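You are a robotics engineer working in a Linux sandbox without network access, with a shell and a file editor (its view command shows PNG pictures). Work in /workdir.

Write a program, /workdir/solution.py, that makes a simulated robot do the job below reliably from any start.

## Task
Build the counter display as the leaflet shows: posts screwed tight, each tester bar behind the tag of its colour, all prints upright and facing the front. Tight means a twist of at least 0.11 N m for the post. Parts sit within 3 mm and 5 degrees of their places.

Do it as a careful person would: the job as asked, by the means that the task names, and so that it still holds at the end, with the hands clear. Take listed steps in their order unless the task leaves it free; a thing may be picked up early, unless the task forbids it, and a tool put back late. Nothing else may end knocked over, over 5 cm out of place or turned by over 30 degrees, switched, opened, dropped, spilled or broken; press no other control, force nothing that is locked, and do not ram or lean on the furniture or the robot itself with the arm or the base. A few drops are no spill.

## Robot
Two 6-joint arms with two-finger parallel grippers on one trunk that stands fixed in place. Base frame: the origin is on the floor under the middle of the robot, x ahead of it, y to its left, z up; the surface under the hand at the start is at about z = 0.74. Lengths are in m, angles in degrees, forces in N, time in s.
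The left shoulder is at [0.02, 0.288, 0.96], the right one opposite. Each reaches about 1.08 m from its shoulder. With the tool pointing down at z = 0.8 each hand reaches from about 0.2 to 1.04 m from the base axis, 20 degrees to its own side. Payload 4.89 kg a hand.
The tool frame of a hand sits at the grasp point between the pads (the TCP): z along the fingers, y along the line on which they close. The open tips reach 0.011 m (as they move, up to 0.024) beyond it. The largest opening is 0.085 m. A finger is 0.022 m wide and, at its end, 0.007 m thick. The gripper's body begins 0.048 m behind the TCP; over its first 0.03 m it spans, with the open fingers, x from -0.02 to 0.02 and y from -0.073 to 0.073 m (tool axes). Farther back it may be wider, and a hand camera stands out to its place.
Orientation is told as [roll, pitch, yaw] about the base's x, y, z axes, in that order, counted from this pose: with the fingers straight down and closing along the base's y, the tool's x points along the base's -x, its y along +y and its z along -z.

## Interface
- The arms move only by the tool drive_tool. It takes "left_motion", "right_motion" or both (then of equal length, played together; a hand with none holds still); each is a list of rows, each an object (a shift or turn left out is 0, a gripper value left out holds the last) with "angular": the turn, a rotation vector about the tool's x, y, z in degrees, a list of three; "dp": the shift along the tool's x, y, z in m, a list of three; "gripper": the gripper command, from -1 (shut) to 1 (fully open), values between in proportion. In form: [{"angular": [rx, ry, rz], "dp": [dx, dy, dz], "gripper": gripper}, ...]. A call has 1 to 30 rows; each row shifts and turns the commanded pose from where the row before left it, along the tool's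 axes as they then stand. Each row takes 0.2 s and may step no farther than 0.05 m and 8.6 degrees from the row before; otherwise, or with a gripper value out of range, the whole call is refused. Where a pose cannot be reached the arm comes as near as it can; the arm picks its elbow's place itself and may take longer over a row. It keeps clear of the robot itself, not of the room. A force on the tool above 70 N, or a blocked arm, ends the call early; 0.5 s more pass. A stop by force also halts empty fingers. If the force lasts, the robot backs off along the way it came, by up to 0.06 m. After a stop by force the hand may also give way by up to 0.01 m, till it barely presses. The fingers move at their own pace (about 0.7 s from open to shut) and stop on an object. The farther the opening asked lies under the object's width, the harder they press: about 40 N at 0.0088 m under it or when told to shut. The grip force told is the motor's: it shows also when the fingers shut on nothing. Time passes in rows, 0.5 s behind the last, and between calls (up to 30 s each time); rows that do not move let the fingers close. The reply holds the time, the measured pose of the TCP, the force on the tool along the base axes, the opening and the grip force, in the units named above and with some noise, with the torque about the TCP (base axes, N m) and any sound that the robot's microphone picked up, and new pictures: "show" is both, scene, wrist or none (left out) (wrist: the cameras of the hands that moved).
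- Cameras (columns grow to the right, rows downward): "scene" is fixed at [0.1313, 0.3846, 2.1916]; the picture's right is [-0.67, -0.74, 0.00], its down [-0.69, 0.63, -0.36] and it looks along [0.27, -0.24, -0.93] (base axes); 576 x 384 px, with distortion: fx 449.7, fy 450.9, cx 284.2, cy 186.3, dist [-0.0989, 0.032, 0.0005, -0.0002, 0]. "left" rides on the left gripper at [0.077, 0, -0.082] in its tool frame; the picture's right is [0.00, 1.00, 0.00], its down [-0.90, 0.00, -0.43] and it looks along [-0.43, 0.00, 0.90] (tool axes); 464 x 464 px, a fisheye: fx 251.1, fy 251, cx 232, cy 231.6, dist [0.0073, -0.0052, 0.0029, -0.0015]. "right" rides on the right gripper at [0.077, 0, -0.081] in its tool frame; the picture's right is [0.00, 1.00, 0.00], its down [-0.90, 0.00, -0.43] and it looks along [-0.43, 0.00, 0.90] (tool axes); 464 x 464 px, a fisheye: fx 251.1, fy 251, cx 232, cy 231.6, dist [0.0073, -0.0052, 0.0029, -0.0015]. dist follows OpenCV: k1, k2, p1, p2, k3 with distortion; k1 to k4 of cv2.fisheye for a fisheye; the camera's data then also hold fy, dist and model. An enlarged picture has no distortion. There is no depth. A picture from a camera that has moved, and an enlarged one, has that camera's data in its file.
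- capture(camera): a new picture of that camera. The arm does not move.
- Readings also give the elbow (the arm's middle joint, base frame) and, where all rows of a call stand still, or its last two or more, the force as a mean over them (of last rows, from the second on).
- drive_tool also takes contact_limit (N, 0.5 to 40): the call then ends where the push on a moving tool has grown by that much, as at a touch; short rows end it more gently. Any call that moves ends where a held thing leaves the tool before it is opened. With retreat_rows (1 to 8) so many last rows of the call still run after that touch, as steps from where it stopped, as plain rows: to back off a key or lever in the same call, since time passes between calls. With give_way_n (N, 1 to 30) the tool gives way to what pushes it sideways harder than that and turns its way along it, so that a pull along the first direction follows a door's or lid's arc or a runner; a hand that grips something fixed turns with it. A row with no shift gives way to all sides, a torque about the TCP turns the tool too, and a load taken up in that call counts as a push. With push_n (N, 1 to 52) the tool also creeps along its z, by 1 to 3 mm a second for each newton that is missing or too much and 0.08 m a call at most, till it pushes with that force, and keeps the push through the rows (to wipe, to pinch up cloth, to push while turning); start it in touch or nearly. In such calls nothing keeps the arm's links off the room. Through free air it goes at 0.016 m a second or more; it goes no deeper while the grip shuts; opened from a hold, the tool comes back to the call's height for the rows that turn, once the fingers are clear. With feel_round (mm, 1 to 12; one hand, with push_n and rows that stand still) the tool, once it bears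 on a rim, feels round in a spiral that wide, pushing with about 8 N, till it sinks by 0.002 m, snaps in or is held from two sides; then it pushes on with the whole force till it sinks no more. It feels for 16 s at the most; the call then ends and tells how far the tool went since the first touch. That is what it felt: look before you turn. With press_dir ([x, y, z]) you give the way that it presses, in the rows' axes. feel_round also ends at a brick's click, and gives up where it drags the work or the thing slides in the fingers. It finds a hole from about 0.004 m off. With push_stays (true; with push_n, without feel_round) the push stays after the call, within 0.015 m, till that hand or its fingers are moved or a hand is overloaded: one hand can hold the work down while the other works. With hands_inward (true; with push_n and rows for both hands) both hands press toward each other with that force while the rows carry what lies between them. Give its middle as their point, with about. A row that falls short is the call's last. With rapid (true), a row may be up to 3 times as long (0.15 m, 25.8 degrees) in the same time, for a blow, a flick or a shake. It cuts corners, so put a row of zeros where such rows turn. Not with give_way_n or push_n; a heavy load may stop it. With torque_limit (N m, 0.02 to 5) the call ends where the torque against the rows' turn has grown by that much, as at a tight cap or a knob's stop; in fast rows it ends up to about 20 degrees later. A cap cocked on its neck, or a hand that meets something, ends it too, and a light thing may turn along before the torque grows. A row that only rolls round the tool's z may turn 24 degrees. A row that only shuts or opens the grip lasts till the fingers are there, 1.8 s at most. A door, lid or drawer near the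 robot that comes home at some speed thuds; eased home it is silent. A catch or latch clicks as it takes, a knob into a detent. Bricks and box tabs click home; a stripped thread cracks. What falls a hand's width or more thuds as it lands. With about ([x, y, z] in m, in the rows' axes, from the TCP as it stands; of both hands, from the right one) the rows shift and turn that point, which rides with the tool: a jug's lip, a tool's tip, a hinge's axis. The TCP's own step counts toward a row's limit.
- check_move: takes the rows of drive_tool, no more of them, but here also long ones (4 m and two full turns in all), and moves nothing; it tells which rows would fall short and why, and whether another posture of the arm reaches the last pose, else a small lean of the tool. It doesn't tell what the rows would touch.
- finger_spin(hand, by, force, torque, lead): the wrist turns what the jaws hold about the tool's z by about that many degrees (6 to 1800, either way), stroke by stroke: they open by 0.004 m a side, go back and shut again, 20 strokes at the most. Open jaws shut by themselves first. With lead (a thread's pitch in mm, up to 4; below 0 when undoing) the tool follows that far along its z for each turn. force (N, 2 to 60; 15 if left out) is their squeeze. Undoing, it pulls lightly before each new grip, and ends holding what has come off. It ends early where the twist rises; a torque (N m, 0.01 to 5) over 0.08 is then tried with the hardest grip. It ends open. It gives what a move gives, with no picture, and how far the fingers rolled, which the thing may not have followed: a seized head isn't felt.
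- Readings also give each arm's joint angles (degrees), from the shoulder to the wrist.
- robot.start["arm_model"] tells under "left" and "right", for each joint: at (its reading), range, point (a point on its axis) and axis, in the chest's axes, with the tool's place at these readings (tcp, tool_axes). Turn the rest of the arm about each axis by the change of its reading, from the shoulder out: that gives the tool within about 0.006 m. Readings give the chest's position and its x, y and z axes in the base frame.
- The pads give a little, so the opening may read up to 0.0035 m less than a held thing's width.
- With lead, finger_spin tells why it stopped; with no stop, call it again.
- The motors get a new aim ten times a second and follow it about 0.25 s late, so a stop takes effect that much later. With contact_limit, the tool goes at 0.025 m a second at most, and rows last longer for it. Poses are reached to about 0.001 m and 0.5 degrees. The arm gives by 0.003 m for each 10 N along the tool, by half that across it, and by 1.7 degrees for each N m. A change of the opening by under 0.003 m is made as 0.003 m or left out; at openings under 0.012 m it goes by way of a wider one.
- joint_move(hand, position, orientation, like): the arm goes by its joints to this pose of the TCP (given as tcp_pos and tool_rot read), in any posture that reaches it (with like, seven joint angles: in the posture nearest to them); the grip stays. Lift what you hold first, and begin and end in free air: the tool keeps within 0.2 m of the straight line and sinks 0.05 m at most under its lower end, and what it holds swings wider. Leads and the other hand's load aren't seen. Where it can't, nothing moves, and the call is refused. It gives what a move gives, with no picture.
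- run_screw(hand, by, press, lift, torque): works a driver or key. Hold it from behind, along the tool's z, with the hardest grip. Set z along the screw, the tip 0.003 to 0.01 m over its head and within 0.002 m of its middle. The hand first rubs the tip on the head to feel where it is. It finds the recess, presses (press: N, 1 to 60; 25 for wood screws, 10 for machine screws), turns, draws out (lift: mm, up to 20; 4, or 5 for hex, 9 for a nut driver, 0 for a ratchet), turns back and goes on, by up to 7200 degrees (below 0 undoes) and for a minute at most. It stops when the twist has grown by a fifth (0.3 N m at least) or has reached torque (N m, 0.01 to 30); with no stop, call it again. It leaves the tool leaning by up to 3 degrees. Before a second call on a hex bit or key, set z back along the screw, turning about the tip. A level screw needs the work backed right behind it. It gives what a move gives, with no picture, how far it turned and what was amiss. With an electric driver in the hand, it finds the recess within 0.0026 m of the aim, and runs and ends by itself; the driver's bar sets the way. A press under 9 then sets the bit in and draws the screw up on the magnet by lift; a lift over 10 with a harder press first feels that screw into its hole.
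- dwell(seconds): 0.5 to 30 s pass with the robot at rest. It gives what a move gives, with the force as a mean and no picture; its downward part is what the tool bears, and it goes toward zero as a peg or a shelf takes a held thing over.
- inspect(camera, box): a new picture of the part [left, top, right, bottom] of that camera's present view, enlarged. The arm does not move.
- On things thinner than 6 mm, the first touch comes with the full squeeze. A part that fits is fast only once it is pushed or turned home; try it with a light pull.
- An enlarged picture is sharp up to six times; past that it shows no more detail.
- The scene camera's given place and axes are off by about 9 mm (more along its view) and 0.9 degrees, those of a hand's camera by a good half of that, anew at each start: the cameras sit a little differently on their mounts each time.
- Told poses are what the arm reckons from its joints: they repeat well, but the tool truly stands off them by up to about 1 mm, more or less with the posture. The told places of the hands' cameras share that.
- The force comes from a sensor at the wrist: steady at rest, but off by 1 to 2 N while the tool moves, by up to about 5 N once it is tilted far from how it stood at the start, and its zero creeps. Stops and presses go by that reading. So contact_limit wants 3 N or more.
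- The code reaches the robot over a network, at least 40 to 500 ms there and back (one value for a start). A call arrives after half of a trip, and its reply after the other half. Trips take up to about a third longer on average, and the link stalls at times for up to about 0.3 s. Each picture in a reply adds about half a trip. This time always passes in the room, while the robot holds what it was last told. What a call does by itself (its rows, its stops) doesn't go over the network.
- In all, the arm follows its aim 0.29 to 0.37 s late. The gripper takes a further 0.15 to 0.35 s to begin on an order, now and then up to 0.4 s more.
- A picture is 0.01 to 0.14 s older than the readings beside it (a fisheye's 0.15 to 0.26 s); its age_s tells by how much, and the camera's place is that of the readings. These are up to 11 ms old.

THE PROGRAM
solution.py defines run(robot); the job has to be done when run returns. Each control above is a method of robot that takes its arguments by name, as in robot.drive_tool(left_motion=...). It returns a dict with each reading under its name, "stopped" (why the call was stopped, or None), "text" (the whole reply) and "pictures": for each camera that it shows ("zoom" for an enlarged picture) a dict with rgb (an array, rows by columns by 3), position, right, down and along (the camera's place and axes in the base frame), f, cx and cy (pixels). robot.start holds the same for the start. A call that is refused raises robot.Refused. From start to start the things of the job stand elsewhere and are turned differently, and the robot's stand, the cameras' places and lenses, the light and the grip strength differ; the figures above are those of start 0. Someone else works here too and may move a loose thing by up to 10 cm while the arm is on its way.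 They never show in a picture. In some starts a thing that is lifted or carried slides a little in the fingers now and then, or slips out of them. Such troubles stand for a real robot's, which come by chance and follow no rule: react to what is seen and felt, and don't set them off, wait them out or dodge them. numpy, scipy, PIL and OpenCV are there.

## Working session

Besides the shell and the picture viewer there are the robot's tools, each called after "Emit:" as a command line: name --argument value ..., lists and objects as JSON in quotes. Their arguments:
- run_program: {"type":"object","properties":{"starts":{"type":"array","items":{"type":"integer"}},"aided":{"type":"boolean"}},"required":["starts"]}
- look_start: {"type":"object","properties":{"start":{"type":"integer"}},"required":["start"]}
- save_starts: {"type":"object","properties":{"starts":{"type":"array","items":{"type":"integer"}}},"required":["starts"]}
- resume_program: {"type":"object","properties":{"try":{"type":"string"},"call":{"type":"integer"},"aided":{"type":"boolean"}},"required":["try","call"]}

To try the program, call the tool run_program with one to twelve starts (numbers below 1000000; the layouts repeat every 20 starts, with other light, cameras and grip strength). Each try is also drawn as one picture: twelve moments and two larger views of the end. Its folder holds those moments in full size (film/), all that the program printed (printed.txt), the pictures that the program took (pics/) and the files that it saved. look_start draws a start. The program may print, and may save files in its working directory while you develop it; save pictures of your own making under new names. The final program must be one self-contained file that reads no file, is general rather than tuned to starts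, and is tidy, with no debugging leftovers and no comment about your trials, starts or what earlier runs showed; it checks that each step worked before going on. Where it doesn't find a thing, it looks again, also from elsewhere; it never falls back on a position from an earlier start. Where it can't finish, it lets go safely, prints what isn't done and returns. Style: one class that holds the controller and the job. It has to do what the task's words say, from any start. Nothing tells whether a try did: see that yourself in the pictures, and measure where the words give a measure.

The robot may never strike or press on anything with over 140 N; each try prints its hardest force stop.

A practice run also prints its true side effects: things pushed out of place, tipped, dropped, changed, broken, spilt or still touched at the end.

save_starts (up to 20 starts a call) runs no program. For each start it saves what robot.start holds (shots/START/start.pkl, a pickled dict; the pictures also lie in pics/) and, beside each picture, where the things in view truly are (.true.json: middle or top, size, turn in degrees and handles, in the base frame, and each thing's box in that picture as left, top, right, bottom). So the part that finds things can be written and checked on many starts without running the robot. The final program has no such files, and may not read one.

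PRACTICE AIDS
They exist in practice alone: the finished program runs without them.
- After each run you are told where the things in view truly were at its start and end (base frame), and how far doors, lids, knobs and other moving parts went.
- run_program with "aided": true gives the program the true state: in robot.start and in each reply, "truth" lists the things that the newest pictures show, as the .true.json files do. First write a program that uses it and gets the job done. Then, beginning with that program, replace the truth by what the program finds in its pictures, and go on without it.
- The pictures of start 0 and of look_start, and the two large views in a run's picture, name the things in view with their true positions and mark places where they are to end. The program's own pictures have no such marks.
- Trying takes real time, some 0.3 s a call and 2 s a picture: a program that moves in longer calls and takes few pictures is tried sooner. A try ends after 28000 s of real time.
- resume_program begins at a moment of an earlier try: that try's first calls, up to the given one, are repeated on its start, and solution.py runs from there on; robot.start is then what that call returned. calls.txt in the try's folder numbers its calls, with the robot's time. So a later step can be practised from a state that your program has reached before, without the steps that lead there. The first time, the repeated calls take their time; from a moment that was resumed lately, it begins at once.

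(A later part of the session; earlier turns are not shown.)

```bash
cd /workdir; wc -l src/*.py; cat src/a_head.py src/b_motion.py
```

```text
   407 src/a_head.py
   206 src/b_motion.py
    86 src/c_vision.py
    16 src/collect.py
   317 src/d_fit.py
   160 src/e_find.py
   130 src/e_trace.py
   239 src/f_grasp.py
   220 src/g_job.py
     4 src/y_tail.py
    59 src/z_dev.py
  1844 total
"""Builds the counter display: cheeks, posts, shelves, tags, tester bars and header.

Parts are found by fitting their shapes to the hand cameras' pictures. A pose is a 4 x 4
matrix in the robot's base frame. A part's own frame has its origin under its middle, x to
the back of the finished display, y to the left and z up. Shapes are given in millimetres.
"""
import itertools
from types import SimpleNamespace as Record

import cv2
import numpy as np
from scipy import ndimage
from scipy.spatial.transform import Rotation

MM = 0.001
DEG = np.pi / 180
X, Y, Z = np.eye(3)
SIDE = {"left": 1, "right": -1}
OTHER = {"left": "right", "right": "left"}
DOWN = np.diag([-1.0, 1.0, -1.0, 1.0])
LENS = np.array([0.077, 0.0, -0.082])
HUB = {"left": np.array([0.06, 0.42, 0.96]), "right": np.array([0.06, -0.42, 0.96])}
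PARKING = {"left": (0.38, 0.36, 1.1), "right": (0.38, -0.45, 1.1)}

# A colour is a stretch in (log red/green, log blue/green), a slack round it and a range of
# log brightness, all counted from the table's wood.
COLOURS = {
    "teal": ((-0.38, 0.21), (-1.3, 0.17), 0.08, -2.0, 0.1),
    "white": ((-0.11, 0.19), (-0.14, 0.25), 0.05, -0.15, 1.0),
    "wood": ((0.06, -0.12), (0.35, -0.5), 0.08, -1.8, -0.25),
    "mint": ((-0.5, 0.18), (-1.1, 0.2), 0.09, -0.9, 0.3),
    "rose": ((0.1, 0.3), (0.3, 0.38), 0.07, -1.1, 0.2),
    "oat": ((-0.05, 0.04), (-0.03, -0.04), 0.05, -0.7, 0.3),
    "charcoal": ((-0.13, 0.24), (-0.18, 0.33), 0.05, -2.5, -0.55),
}

# blocks: x, y and z range, rounding, colour.  rods: x, y, z range, radius, colour.
# pockets: x and y range, z.  holes: x, y, z, radius.  marks: x, y and z range, colour.
# pillow: x, y, z and rounding along one long edge of a pack, from its middle to its fin.
# prints: x of a face, then y and z of the corners of a line that is printed on it.
SHAPES = {
    "base": dict(
        blocks=[(-104, 104, -155, 155, 0, 18, 0, "teal")],
        rods=[(82, y, 18, 31, 4, None) for y in (110, -110)],
        pockets=[(-88.5, 44.5, y - 5.5, y + 5.5, 18) for y in (136, -136)]),
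    "cheek": dict(
        blocks=[(4, 66, -5, 5, 0, 88, 0.6, "wood"), (-66, 4, -5, 5, 0, 28, 0.6, "wood")],
        rods=[(36, 0, 88, 101, 3.5, None), (-36, 0, 28, 41, 3.5, None)]),
    "post": dict(rods=[(0, 0, 0, 190, 11, "wood"), (0, 0, 190, 205, 3.5, None)]),
    "shelf": dict(
        blocks=[(-28, 28, -146, 146, 0, 18, 0, "white")],
        pockets=[(-0.4, 22.2, y - 59.4, y + 59.4, 18) for y in (64, -64)]
        + [(-23.5, -16.7, y - 23.5, y + 23.5, 18) for y in (64, -64)],
        holes=[(0, y, 18, 3.9) for y in (136, -136)],
        marks=[(-29, -27, -146, 146, 0, 18, None)]),
    "tag": dict(blocks=[(-3, 3, -23, 23, 0, 27, 0.6, "own")], marks=[(-4, 4, -24, 24, 0, 14, None)]),
    "bar": dict(
        blocks=[(-10.5, 10.5, -41, 41, 0, 61, 8, None), (-0.4, 0.4, -57.3, 57.3, 0, 61, 0, None)],
        pillow=[(10, 0, 60.5, 5.6), (10, 35.6, 58.8, 3.9), (9.7, 41.4, 57.4, 5), (8, 47.1, 58.7, 1.4),
                (3.9, 50, 58.6, 1.3), (1.5, 52.3, 59, 0)],
        prints=[(-10.5, -6, 54, -40, 54, -40, 42, -8.5, 42, -8.5, 34.8, 5.5, 34.8, 5.7, 50, -5, 50),
                (-10.5, 28.5, 45, 28.5, 35, 18.5, 35, 18.5, 45), (-10.5, 40, 18.3, -40, 18.3)],
        marks=[(-11, 11, -40, 40, 55, 62, "own"), (-11, -10, -40, 40, 29, 32, "own"), (-11, -10, 7, 17, 29, 50, "own"),
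               (10, 11, -40, 40, 36, 39, "own"), (10, 11, -40, 40, 48, 50, "own"), (-1, 1, -58, 58, -1, 60, None)]),
    "header": dict(
        blocks=[(-13, 13, -124, 124, 0, 12, 0, "teal"), (-3, 3, -95, 95, 12, 91, 0, "teal")],
        holes=[(0, y, 12, 4.7) for y in (110, -110)],
        marks=[(-2.9, 4, -96, 96, 13, 92, "white")]),
}

# The leaflet's order: kind, colour, index of the part that carries it (0 is the base), place on that.
LEAFLET = [
    ("cheek", None, 0, (-22, 136, 6)), ("cheek", None, 0, (-22, -136, 6)),
    ("post", None, 0, (82, 110, 18)), ("post", None, 0, (82, -110, 18)),
    ("shelf", None, 0, (-58, 0, 34)), ("shelf", None, 0, (14, 0, 94)),
    ("tag", "mint", 5, (-20.1, 64, 7)), ("tag", "rose", 5, (-20.1, -64, 7)),
    ("tag", "charcoal", 6, (-20.1, 64, 7)), ("tag", "oat", 6, (-20.1, -64, 7)),
    ("bar", "mint", 5, (10.9, 64, 6)), ("bar", "rose", 5, (10.9, -64, 6)),
    ("bar", "charcoal", 6, (10.9, 64, 6)), ("bar", "oat", 6, (10.9, -64, 6)),
    ("header", None, 0, (82, 0, 208)),
]
THREAD = 6 * MM
TWIST = 0.17

# How deep a part goes into its seat, from what depth on it may be pushed, and its play in x and y.
FITS = {"cheek": (12, 5, 0.6, 0.6), "post": (7, 2, 0.8, 0.8), "shelf": (14, 2, 1.2, 1.2),
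        "tag": (11, 2, 0.4, 0.5), "bar": (12, 2, 0.8, 1.8), "header": (15, 2, 1.8, 1.8)}

# Ways to take a part: cost, closing axis, width, points for the pads to cover.
GRASPS = {
    "cheek": [(0, Y, 10, [(22, 0, 72)]), (1, X, 62, [(35, 0, 55)]), (3, Y, 10, [(-52, 0, 14), (52, 0, 14)]),
              (3, Z, 28, [(-12, 0, 14), (-56, 0, 14)])],
    "post": [(0, Y, 22, [(0, 0, 162)]), (1, Y, 22, [(0, 0, 100)]), (4, Y, 22, [(0, 0, 30)])],
    "shelf": [(0, X, 56, [(0, 0, 11)]), (1, X, 56, [(0, 45, 11), (0, -45, 11)]), (1, Z, 18, [(20, 0, 9), (-20, 0, 9)])],
    "tag": [(0, X, 6, [(0, 0, 22.5)]), (1, Y, 46, [(0, 0, 12)]), (2, Y, 46, [(0, 0, z) for z in (4, 17, 22)]),
            (2, X, 6, [(0, 0, 4.5), (0, 18, 13.5), (0, -18, 13.5)]), (3, Z, 27, [(0, y, 13.5) for y in (0, 16, -16)])]
    + [(5, np.cos(a) * Y + np.sin(a) * Z, 46 * np.cos(a) + 27 * abs(np.sin(a)), [(0, 0, 13.5)])
       for a in np.array([15, -15, 30, -30, 45, -45]) * DEG],
    "bar": [(0, X, 21, [(0, 0, 52)]), (1, Z, 61, [(0, 28, 30.5), (0, -28, 30.5)]),
            (2, X, 21, [(0, 0, 9), (0, 32, 30.5), (0, -32, 30.5)]), (2, Z, 61, [(0, 0, 30.5)])],
    "header": [(0, X, 6, [(0, 0, 70)]), (1, X, 6, [(0, 55, 70), (0, -55, 70)]), (1, Z, 12, [(9, 0, 6), (-9, 0, 6)]),
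               (1, X, 26, [(0, 0, 4)]), (4, X, 6, [(0, 82, 60), (0, -82, 60)])],
}

# Faces that tell which way round a part is: x, the least share of the print that stands out,
# then y and z ranges of print and of plain ground.
PRINTS = {
    "tag": [(-3, 0.3, [(-7, 7, 15.5, 22)], [(-21.5, -20, 14, 24), (20, 21.5, 14, 24), (-18, 18, 24.5, 25)])],
    "bar": [(-10.5, 0.72, [(19, 28, 36, 48), (-6, 4, 36, 48)], [(8, 15, 34, 46), (31, 37, 33, 43), (-39, -31, 32, 39)]),
            (10.5, 0.68, [(-12, 14, 15, 30)], [(-14, 14, 35, 39), (-21, -17, 15, 30), (20, 23, 15, 30)])],
}

# The piece of rack round a part that stands in one.
RACKS = {"cheek": (-50, 50, -11, 11, -3, 12), "tag": (-28, 28, -15, 15, -3, 8), "bar": (-28, 28, -35, 35, -3, 12)}

# How a part that doesn't stand upright may lie, as turns in degrees.
LYING = {"base": [], "cheek": [90 * X, -90 * X], "post": [90 * X], "shelf": [90 * Y, -90 * Y, 180 * Y],
         "tag": [90 * Y, -90 * Y], "bar": [90 * Y, -90 * Y], "header": [97 * Y, -97 * Y]}

# Stretches of the table round the base (x and y range) and the parts that are sought there first.
ZONES = [((-250, 150, 160, 560), ("shelf", "cheek")), ((0, 350, -500, -100), ("header",)),
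         ((-230, 100, -500, -170), ("post", "bar", "tag")), ((-330, -110, -220, 220), ()), ((110, 330, -200, 160), ())]

# Spaces round the base that the hands keep out of: the wall, the leaflet and the shop's stock.
KEEP_OUT = [(-900, 900, 620, 900, 0, 1500), (165, 600, 80, 620, 0, 280), (-300, 600, -900, -520, 0, 90)]

# Scores of a fit: worth a closer look, enough to follow a known part, to accept a find, beyond doubt.
MAYBE, SEEN, FOUND, SURE = 0.23, 0.33, 0.44, 0.55
STANDOFF = 0.07
CELL = 0.004


#DEV{
class Spy:
    def __init__(self, robot):
        self.inner, self.truth = robot, {}

    def __getattr__(self, name):
        call = getattr(self.inner, name)
        if name not in ("capture", "inspect"):
            return call

        def wrapped(**k):
            reply = call(**k)
            self.truth = reply.get("truth") or (self.truth if name == "inspect" else [])
            return reply
        return wrapped


#DEV}
def frame(shift=(0, 0, 0), turn=(0, 0, 0)):
    """The pose, or stack of poses, with this position and rotation vector."""
    shift, turn = np.broadcast_arrays(np.asarray(shift, float), np.asarray(turn, float))
    pose = np.tile(np.eye(4), shift.shape[:-1] + (1, 1))
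    rotation = Rotation.from_rotvec(turn.reshape(-1, 3).copy()).as_matrix()
    pose[..., :3, :3] = rotation.reshape(shift.shape + (3,))
    pose[..., :3, 3] = shift
    return pose


def from_axes(x, y, z, origin=(0, 0, 0)):
    pose = np.eye(4)
    pose[:3] = np.column_stack([x, y, z, origin])
    return pose


def inverse(pose):
    return np.linalg.inv(pose)


def carry(pose, points):
    """Points (..., n, 3) moved by poses (..., 4, 4)."""
    return points @ np.swapaxes(pose[..., :3, :3], -1, -2) + pose[..., None, :3, 3]


def unit(vectors):
    return vectors / (np.linalg.norm(vectors, axis=-1, keepdims=True) + 1e-12)


def difference(start, end):
    """The shift and the turn, in base axes, that lead from one pose to another."""
    turn = Rotation.from_matrix(end[:3, :3] @ start[:3, :3].T).as_rotvec()
    return end[:3, 3] - start[:3, 3], turn


def between(start, end, shares):
    """Poses at these shares of the straight way from one pose to another."""
    shift, turn = difference(start, end)
    shares = np.asarray(shares, float)[..., None]
    poses = frame(turn=shares * turn) @ start
    poses[..., :3, 3] = start[:3, 3] + shares * shift
    return poses


def square(middle, reach):
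    """The x and y range round a point."""
    return np.repeat(middle[:2], 2) + np.array([-1, 1, -1, 1]) * reach


def ring(count):
    """So many level directions all round."""
    angles = np.arange(count)[:, None] * 2 * np.pi / count
    return np.cos(angles) * X + np.sin(angles) * Y


def best_of(poses, count, measure):
    """So many of the poses with the highest measure, the best first."""
    values = [measure(poses[i:i + 4000]) for i in range(0, len(poses), 4000)]
    return poses[np.argsort(-np.concatenate([[], *values]))[:count]]


def boxes_of(ranges, scale=MM):
    """Boxes (pose of the middle, half sizes) for rows of x, y and z ranges."""
    ranges = np.array(ranges, float).reshape(-1, 3, 2) * scale
    return frame(ranges.mean(2)), np.abs(ranges[..., 1] - ranges[..., 0]) / 2


def joined(groups):
    return tuple(np.concatenate(column) for column in zip(*groups))


def box_gaps(poses, half, others, other_half):
    """Least gap between each of the boxes (..., n) and any of the other boxes (m)."""
    flat = poses.reshape(-1, 4, 4)
    half = np.broadcast_to(half, poses.shape[:-2] + (3,)).reshape(-1, 3)
    back = inverse(others)
    middles = carry(back, flat[:, :3, 3])
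    rough = np.linalg.norm(np.maximum(np.abs(middles) - other_half[:, None], 0), axis=2)
    j, i = np.nonzero(rough - np.linalg.norm(half, axis=1) < 0.03)
    own = np.swapaxes(back[j, :3, :3] @ flat[i, :3, :3], 1, 2)
    crossed = np.cross(np.eye(3)[:, None], own[:, None]).reshape(-1, 9, 3) + 1e-7 * Z
    axes = np.concatenate([np.broadcast_to(np.eye(3), own.shape), own, unit(crossed)], 1)
    apart = (np.abs(axes @ middles[j, i][..., None]) - np.abs(axes) @ other_half[j][..., None]
             - np.abs(axes @ np.swapaxes(own, 1, 2)) @ half[i][..., None])
    gaps = np.full(len(flat), 0.03)
    np.minimum.at(gaps, i, apart[..., 0].max(1, initial=-1))
    return gaps.reshape(poses.shape[:-2])


def ray_box(origins, rays, pose, half):
    """How far the rays run till they meet the box; infinite where they miss it."""
    start = (origins - pose[:3, 3]) @ pose[:3, :3]
    rays = rays @ pose[:3, :3] + 1e-12
    low, high = (-half - start) / rays, (half - start) / rays
    enter, leave = np.minimum(low, high).max(-1), np.maximum(low, high).min(-1)
    return np.where((enter < leave) & (leave > 0), enter, np.inf)


def fingertip(width):
    """How far the fingertips reach beyond the TCP at this opening."""
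    return np.sqrt(0.0575 ** 2 - (width / 2 - 0.0055) ** 2) - 0.033


def gripper_boxes(width):
    """The gripper in its tool frame; the last box is its camera."""
    pad, tip = width / 2 / MM, fingertip(width) / MM
    knuckle, wide = pad + 31, 62 + 0.28 * pad
    finger = [(11, pad, pad + 7.5, tip - 6, tip), (11, pad, pad + 14.5, tip - 43, tip - 6),
              (14, pad + 2, knuckle, tip - 53, tip - 43),
              (15, pad + 2, (knuckle + wide) / 2, tip - 72, tip - 53),
              (19, 10, wide, -78 - 0.4 * pad, tip - 72)]
    return boxes_of([(-x, x, s * a, s * b, c, d) for x, a, b, c, d in finger for s in (1, -1)]
                    + [(-20, 20, -38, 38, -100, -48), (-36, 36, -36, 36, -200, -95),
                       (-58, -30, -18, 18, -125, -84), (66, 100, -20, 20, -118, -80)])


def make_shape(blocks=(), rods=(), pockets=(), holes=(), pillow=(), prints=(), marks=()):
    """Samples of a shape's edges and coloured faces, and the boxes that it fills."""
    edges, skin = [], []
    ranges = [b[:6] for b in blocks] + [(x - r, x + r, y - r, y + r, a, b) for x, y, a, b, r, _ in rods]
    limits = np.array(ranges, float).reshape(-1, 3, 2)
    pitch = max(np.ptp(limits) / 30, 2.5)

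    def spaced(start, end, least=5):
        count = max(least, int(np.linalg.norm(end - start) / pitch))
        return start + (np.arange(count)[:, None] + 1) / (count + 1) * (end - start)

    def buried(point, own):
        inside = ((point > limits[..., 0]) & (point < limits[..., 1])).all(1)
        return np.delete(inside, own).any()

    def line(start, end, first, second, radius=0, own=-1):
        for point in spaced(start, end):
            rim = point + radius * unit(first + second)
            if own < 0 or not any(buried(rim + s * (first - second), own) for s in (1, -1)):
                edges.append((point, unit(end - start), first, second, radius, own))

    def paint(point, normal, colour, own):
        for mark in marks:
            if (mark[0:6:2] <= point).all() and (point <= mark[1:6:2]).all():
                colour = mark[6]
        if colour and not buried(point + normal, own):
            skin.append((point, normal, colour))

    for own, (*_, radius, colour) in enumerate(blocks):
        middle, half = limits[own].mean(1), np.ptp(limits[own], axis=1) / 2
        for (a, b, c), s in itertools.product([(X, Y, Z), (Y, Z, X), (Z, X, Y)], (1, -1)):
            for t in (1, -1) if colour else ():
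                corner, run = middle + (s * a + t * b) * (half - radius), c * (half - radius)
                line(corner - run, corner + run, s * a, t * b, radius, own)
            inner = np.maximum(half - radius, half / 2)
            for u, v in itertools.product(spaced(-b * inner, b * inner, 1), spaced(-c * inner, c * inner, 1)):
                paint(middle + s * a * half + u + v, s * a, colour, own)
< truncated lines 317-363 >
..., size=np.linalg.norm(np.ptp(corners, axis=0)),
                  edges=edges, skin=skin, limits=limits)


def assemble(pieces):
    """One shape out of several, each with its shift, without the samples that lie under another piece."""
    edges, skin, limits = [], [], []
    for shape, shift in pieces:
        edges += [(point + shift, *rest, own + len(limits) * (own >= 0)) for point, *rest, own in shape.edges]
        skin += [(point + shift, *rest) for point, *rest in shape.skin]
        limits += list(shape.limits + np.array(shift)[:, None])
    low, high = np.array(limits).transpose(2, 0, 1)

    def covered(point):
        return ((low[:, :2] < point[:2]).all(1) & (point[:2] < high[:, :2]).all(1) & (point[2] < low[:, 2] + 13)).any()

    return packed([edge for edge in edges if not covered(edge[0] + (edge[4] + 1) * (edge[2] + edge[3]))],
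                  [spot for spot in skin if spot[1][2] > 0 and not covered(spot[0] + Z)], np.array(limits))


def make_grasps(shape, ways):
    """Tool poses in the part's frame, from all sides and to several depths, with their widths and costs."""
    grasps = []
    for cost, axis, width, anchors in ways:
        alongs = frame(turn=np.arange(0, 360, 15)[:, None] * DEG * axis)[:, :3, :3] @ (Y if axis[0] else X)
        poses, half = gripper_boxes((width + 3) * MM)
        for anchor, along, past, closing in itertools.product(anchors, alongs, (8, 4.5, 1.5, 0), (axis, -axis)):
            origin = np.multiply(anchor, MM) + (past * MM - fingertip(width * MM)) * along
            tool = from_axes(np.cross(closing, along), closing, along, origin)
            if box_gaps(tool @ poses, half, *shape.boxes).min() > MM:
                grasps.append(Record(tool=tool, width=width * MM, cost=cost + (8 - past) * 0.12))
    return grasps


def project(view, points, camera=None):
    """Pixels of points, and the points' distances from the camera."""
    camera = view.camera if camera is None else camera
    local = (points - camera[:3, 3]) @ camera[:3, :3]
    across = np.hypot(local[..., 0], local[..., 1]) + 1e-9
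    if view.lens is None:
        scale = 1 / np.maximum(local[..., 2], 1e-3)
    else:
        angle = np.arctan2(across, local[..., 2])
        scale = angle * np.polyval(view.lens, angle * angle) / across
    return local[..., :2] * scale[..., None] * view.focal + view.centre, np.hypot(across, local[..., 2])


def outline(shape, poses, eye, count=None):
    """Where the shape's edges lie as seen from the eye, which show, and which are its silhouette."""
    point, first, second, radius = (a[:count] for a in (shape.point, shape.first, shape.second, shape.radius))
    eyes = np.einsum("...ji,...j->...i", poses[..., :3, :3], eye - poses[..., :3, 3])
    a = eyes @ first.T - (point * first).sum(1) - radius / 2
    b = eyes @ second.T - (point * second).sum(1) - radius / 2
    rim = (a > 0) != (b > 0)
    out = unit(np.where(rim, np.abs(b), 1)[..., None] * first + np.where(rim, np.abs(a), 1)[..., None] * second)
    back = np.swapaxes(poses[..., :3, :3], -1, -2)
    shows = rim | ((a > 0) & (radius < 1.5 * MM))
    return carry(poses, point + radius[:, None] * out), shape.along[:count] @ back, out @ back, shows, rim


class DisplayBuilder:
    """Looks, plans and drives both arms to build the display. A failed step raises RuntimeError."""

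    def __init__(self, robot):
        self.robot = robot
        self.robot = Spy(robot)  #DEV
        self.state = robot.start
        self.random = np.random.default_rng(0)
        self.shapes = {kind: make_shape(**spec) for kind, spec in SHAPES.items()}
        self.grasps = {kind: make_grasps(self.shapes[kind], ways) for kind, ways in GRASPS.items()}
        self.skew = {hand: np.eye(4) for hand in SIDE}
        self.mount = {hand: np.eye(4) for hand in SIDE}
        self.aim = {hand: self.tool(hand) for hand in SIDE}
        self.held = {hand: None for hand in SIDE}
        self.table = 0.74
        self.base = self.thing("base")
        self.things = [self.base] + [self.thing(kind, colour) for kind, colour, _, _ in LEAFLET]
        self.built = self.thing("base")
        self.built.members = [self.base]
        for part, (_, _, carrier, place) in zip(self.things[1:], LEAFLET):
            part.carrier, part.seat = self.things[carrier], frame(np.multiply(place, MM))
        self.room = [boxes_of([(-1, 0.15, -1, 1, 0, 2)], 1)]
        self.unseen, self.racks = [], []
        self.wall, self.shaken = 0.6, False
        self.wood, self.first_view = {}, {}
        for hand in SIDE:
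            self.view_of(hand, robot.start["pictures"][hand])

    def thing(self, kind, colour=None):
        return Record(kind=kind, colour=colour, name=f"{colour} {kind}" if colour else kind,
                      shape=self.shapes[kind], pose=None, hold=None, grasp=None, hand=None, carrier=None, seat=None,
                      placed=False, lost=True, askew=False, before=None, odds=np.zeros(4), drags=0, tried=[], doubts=[],
                      members=[])

    # ------------------------------------------------------------------ driving

    def tool(self, hand):
        """The tool's pose as read, brought in line with the place of its camera in the last picture."""
        turn = Rotation.from_euler("xyz", self.state[hand + "_tool_rot"], degrees=True).as_rotvec()
        return frame(self.state[hand + "_tcp_pos"], turn) @ DOWN @ self.skew[hand]

    def width(self, hand):
        return self.state[hand + "_grip_width"]

    def offset(self, hand, pose):
        """How far the tool is from this pose, a degree counting as 2.5 mm."""
        shift, turn = map(np.linalg.norm, difference(self.tool(hand), pose))
        return max(shift, 2.5 * MM * turn / DEG)

    def drive(self, hand, *poses, step=0.04, **limits):
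        """Moves the tool straight through these poses; tells whether it got there."""
        stations = [self.aim[hand]]
        for pose in poses:
            shift, turn = map(np.linalg.norm, difference(stations[-1], pose))
            count = int(max(shift / step, turn / (7 * DEG))) + 1
            stations.extend(between(stations[-1], pose, np.arange(1, count + 1) / count))
        steps = inverse(np.array(stations[:-1])) @ np.array(stations[1:])
        turns = Rotation.from_matrix(steps[:, :3, :3]).as_rotvec(degrees=True)
        rows = [{"dp": s[:3, 3].tolist(), "angular": t.tolist()} for s, t in zip(steps, turns)]
        rows += [] if limits else [{"dp": [0, 0, 0]}] * 2
        for first in range(0, len(rows), 30):
            self.state = self.robot.drive_tool(**{hand + "_motion": rows[first:first + 30]}, **limits)
            if self.state["stopped"]:
                break
        arrived = not self.state["stopped"] and self.offset(hand, poses[-1]) < 0.01
        if not arrived and not (limits and "changed by as much" in (self.state["stopped"] or "")): self.log("  !stop", hand, (self.state["stopped"] or "")[:60], *[v.round(3) for v in difference(self.tool(hand), poses[-1])], self.state[hand + "_tcp_pos"], self.state[hand + "_tool_rot"])  #DEV
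        reached = poses[-1] if arrived else min(stations, key=lambda pose: self.offset(hand, pose))
        self.aim[hand] = between(reached, self.tool(hand), 0.3 if self.offset(hand, reached) < 0.003 else 1)
        self.check_hold(hand)
        return arrived

    def grip(self, hand, width):
        command = float(np.clip(width / 0.0425 - 1, -1, 1))
        self.state = self.robot.drive_tool(**{hand + "_motion": [{"gripper": command}]})

    def holder(self, part):
        return next((hand for hand in SIDE if self.held[hand] is part), None)

    def check_hold(self, hand):
        """Keeps track of the part in this hand, and raises if it has left the fingers."""
        part = self.held[hand]
        if part:
            if self.width(hand) < part.grasp.width - 0.004 or self.state[hand + "_finger_force"] < 5:
                self.held[hand] = None
                part.pose, part.lost = self.tool(hand) @ part.hold, True
                self.shaken |= np.linalg.norm((self.middle(part) - self.base.pose[:3, 3])[:2]) < 0.22
                raise RuntimeError(f"the {part.name} has left the fingers")
            part.pose = self.tool(hand) @ part.hold

    # ------------------------------------------------------------------ planning

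    def arm(self, hand, tools):
        """For tool poses: which the arm reaches, its last joint's angle, and its three wrist housings."""
        side, hub, along = SIDE[hand], HUB[hand], tools[:, :3, 2]
        wrist = tools[:, :3, 3] - 0.242 * along
        offset = wrist - hub
        span = np.hypot(offset[:, 0], offset[:, 1])
        heading = np.arctan2(offset[:, 1], offset[:, 0]) + side * np.arcsin(0.1333 / np.maximum(span, 0.14))
        lateral = np.stack([-np.sin(heading), np.cos(heading), 0 * heading], 1)
        link = np.cross(along, lateral)
        middle = wrist - 0.1 * unit(link)
        outer = middle + side * 0.1333 * lateral
        roll = np.arctan2((link * tools[:, :3, 1]).sum(1), -(link * tools[:, :3, 0]).sum(1))
        reach = np.linalg.norm(outer - hub, axis=1)
        good = ((reach > 0.25) & (reach < 0.805) & (span > 0.25) & (np.abs(roll) < 165 * DEG)
                & (np.linalg.norm(link, axis=1) > 0.45) & (unit(link)[:, 2] > -0.6) & (along[:, 2] < 0.1)
                & (outer[:, 1] + np.abs(lateral) @ (0.06, 0.055, 0) + 0.01 < self.wall))
        return good, roll, np.stack([wrist, middle, outer], 1)

    def placed_boxes(self, things):
        return [(t.pose @ t.shape.boxes[0], t.shape.boxes[1]) for t in things if not t.lost]

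    def obstacles(self, *ignored):
        """Boxes of the room and of all things that are neither in a hand nor named here."""
        skipped = [id(t) for t in (*ignored, *self.held.values())]
        table = boxes_of([(0, 2, -2, 2, 0, self.table)], 1)
        things = self.placed_boxes([t for t in self.things if id(t) not in skipped])
        return joined([table] + self.room + self.racks + self.unseen + things)

    def clearance(self, hand, tools, width, obstacles, load=None):
        """Least gap of the hand, its wrist and its load to the obstacles; -1 where out of reach."""
        good, _, housings = self.arm(hand, tools)
        poses, half = joined([gripper_boxes(width)] + ([load] if load else []))
        gaps = np.full(len(tools), -1.0)
        gaps[good] = np.minimum(box_gaps(tools[good, None] @ poses, half, *obstacles).min(1),
                                box_gaps(frame(housings[good]), np.full(3, 0.045), *obstacles).min(1))
        return gaps

    def other_arm(self, hand):
        """Boxes of the other hand and of its wrist."""
        other = self.tool(OTHER[hand])
        poses, half = gripper_boxes(self.width(OTHER[hand]))
        return [(other @ poses, half), (frame(self.arm(OTHER[hand], other[None])[2][0]), np.full((3, 3), 0.06))]

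    def surroundings(self, hand):
        """All obstacles to this hand, the other arm and what that holds included."""
        part = None if self.held[hand] else self.held[OTHER[hand]]
        return joined([self.obstacles()] + self.other_arm(hand) + self.placed_boxes([part] if part else []))

    def route(self, hand, start, goal, width, obstacles, load=None):
        """Waypoints that rise, cross well clear of the obstacles and come down on the goal, or None."""
        obstacles = joined([obstacles, boxes_of([(0, 2, -2, 2, 0, self.table + 0.02)], 1)])
        nudges = np.linspace(0, 1, 300)[:, None] * self.random.normal(size=(2, 300, 3))
        nearby = start @ frame(0.01 * nudges[0], 3 * DEG * nudges[1])
        start = nearby[self.arm(hand, nearby)[0].argmax()]

        def raised(pose, margin):
            poses = frame(np.arange(0, max(0.01, 1.22 - pose[2, 3]), 0.03)[:, None] * Z) @ pose
            gaps = self.clearance(hand, poses, width, obstacles, load)
            free = np.logical_and.accumulate(gaps[1:] > min(gaps[0], 0) - MM)
            return poses[np.append(True, free) & (gaps > margin)]

        def crossing(a, b, bulge):
            rolls = self.arm(hand, np.array([a, b]))[1]
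            a, b = np.array([a, b]) @ frame(turn=-rolls[:, None] * Z)
            shift, turn = map(np.linalg.norm, difference(a, b))
            count = (shift + np.linalg.norm(bulge)) / 0.02 + (turn + np.ptp(rolls)) / (5 * DEG)
            shares = np.linspace(0, 1, int(count) + 2)[:, None]
            poses = between(a, b, shares[:, 0]) @ frame(turn=(rolls[0] + shares * (rolls[1] - rolls[0])) * Z)
            return frame(np.sin(np.pi * shares) * bulge) @ poses

        def length(way):
            a, b, bulge = way
            return a[2, 3] + b[2, 3] + np.linalg.norm(a[:3, 3] - b[:3, 3]) + 1.5 * np.linalg.norm(bulge)

        bulges = [up * Z - near * X for up in (0, 0.06, 0.12) for near in (0, 0.1, 0.2)]
        for margin in (0.025, 0.015, 0.006):
            for way in sorted(itertools.product(raised(start, margin), raised(goal, margin), bulges), key=length)[:300]:
                poses = crossing(*way)
                if all(self.clearance(hand, some, width, obstacles, load).min() > margin for some in (poses[::5], poses)):
                    return [poses[0], *poses[:-1:5], poses[-1], poses[-1], goal]
        return None

    def load(self, part, hold):
        return hold @ part.shape.boxes[0], part.shape.boxes[1]

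    def move_clear(self, hand, distance, ways, margin):
        """Shifts the hand and its load in the direction that best keeps this margin, by choice the first."""
        part = self.held[hand]
        poses = frame(np.linspace(0, distance, 5)[1:, None, None] * ways) @ self.aim[hand]
        gaps = self.clearance(hand, poses.reshape(-1, 4, 4), self.width(hand), self.surroundings(hand),
                              part and self.load(part, part.hold))
        worth = np.minimum(gaps, margin).reshape(4, -1).mean(0) + 0.005 * ways @ ways[0]
        self.drive(hand, poses[-1, worth.argmax()], step=0.005, contact_limit=25)

    def travel(self, hand, *goals):
        """Takes the hand, with what it holds, round all known obstacles to the first of these poses with a free way."""
        part = self.held[hand]
        for cramped in range(3):
            if cramped:
                self.log("  !cramped", hand)  #DEV
                self.move_clear(hand, 0.06, unit(np.vstack([Z, Z + ring(8), ring(8), ring(8) - Z])), 0.03)
            for goal in goals:
                way = self.route(hand, self.tool(hand), goal, self.width(hand), self.surroundings(hand),
                                 part and self.load(part, part.hold))
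                if way:
                    if self.drive(hand, *way):
                        return
                    raise RuntimeError(f"the {hand} hand was stopped on its way")
        raise RuntimeError(f"no free way for the {hand} hand")

    def park(self, hand):
        if np.linalg.norm(self.tool(hand)[:3, 3] - PARKING[hand]) > 0.02:
            self.travel(hand, frame(PARKING[hand]) @ DOWN)
```

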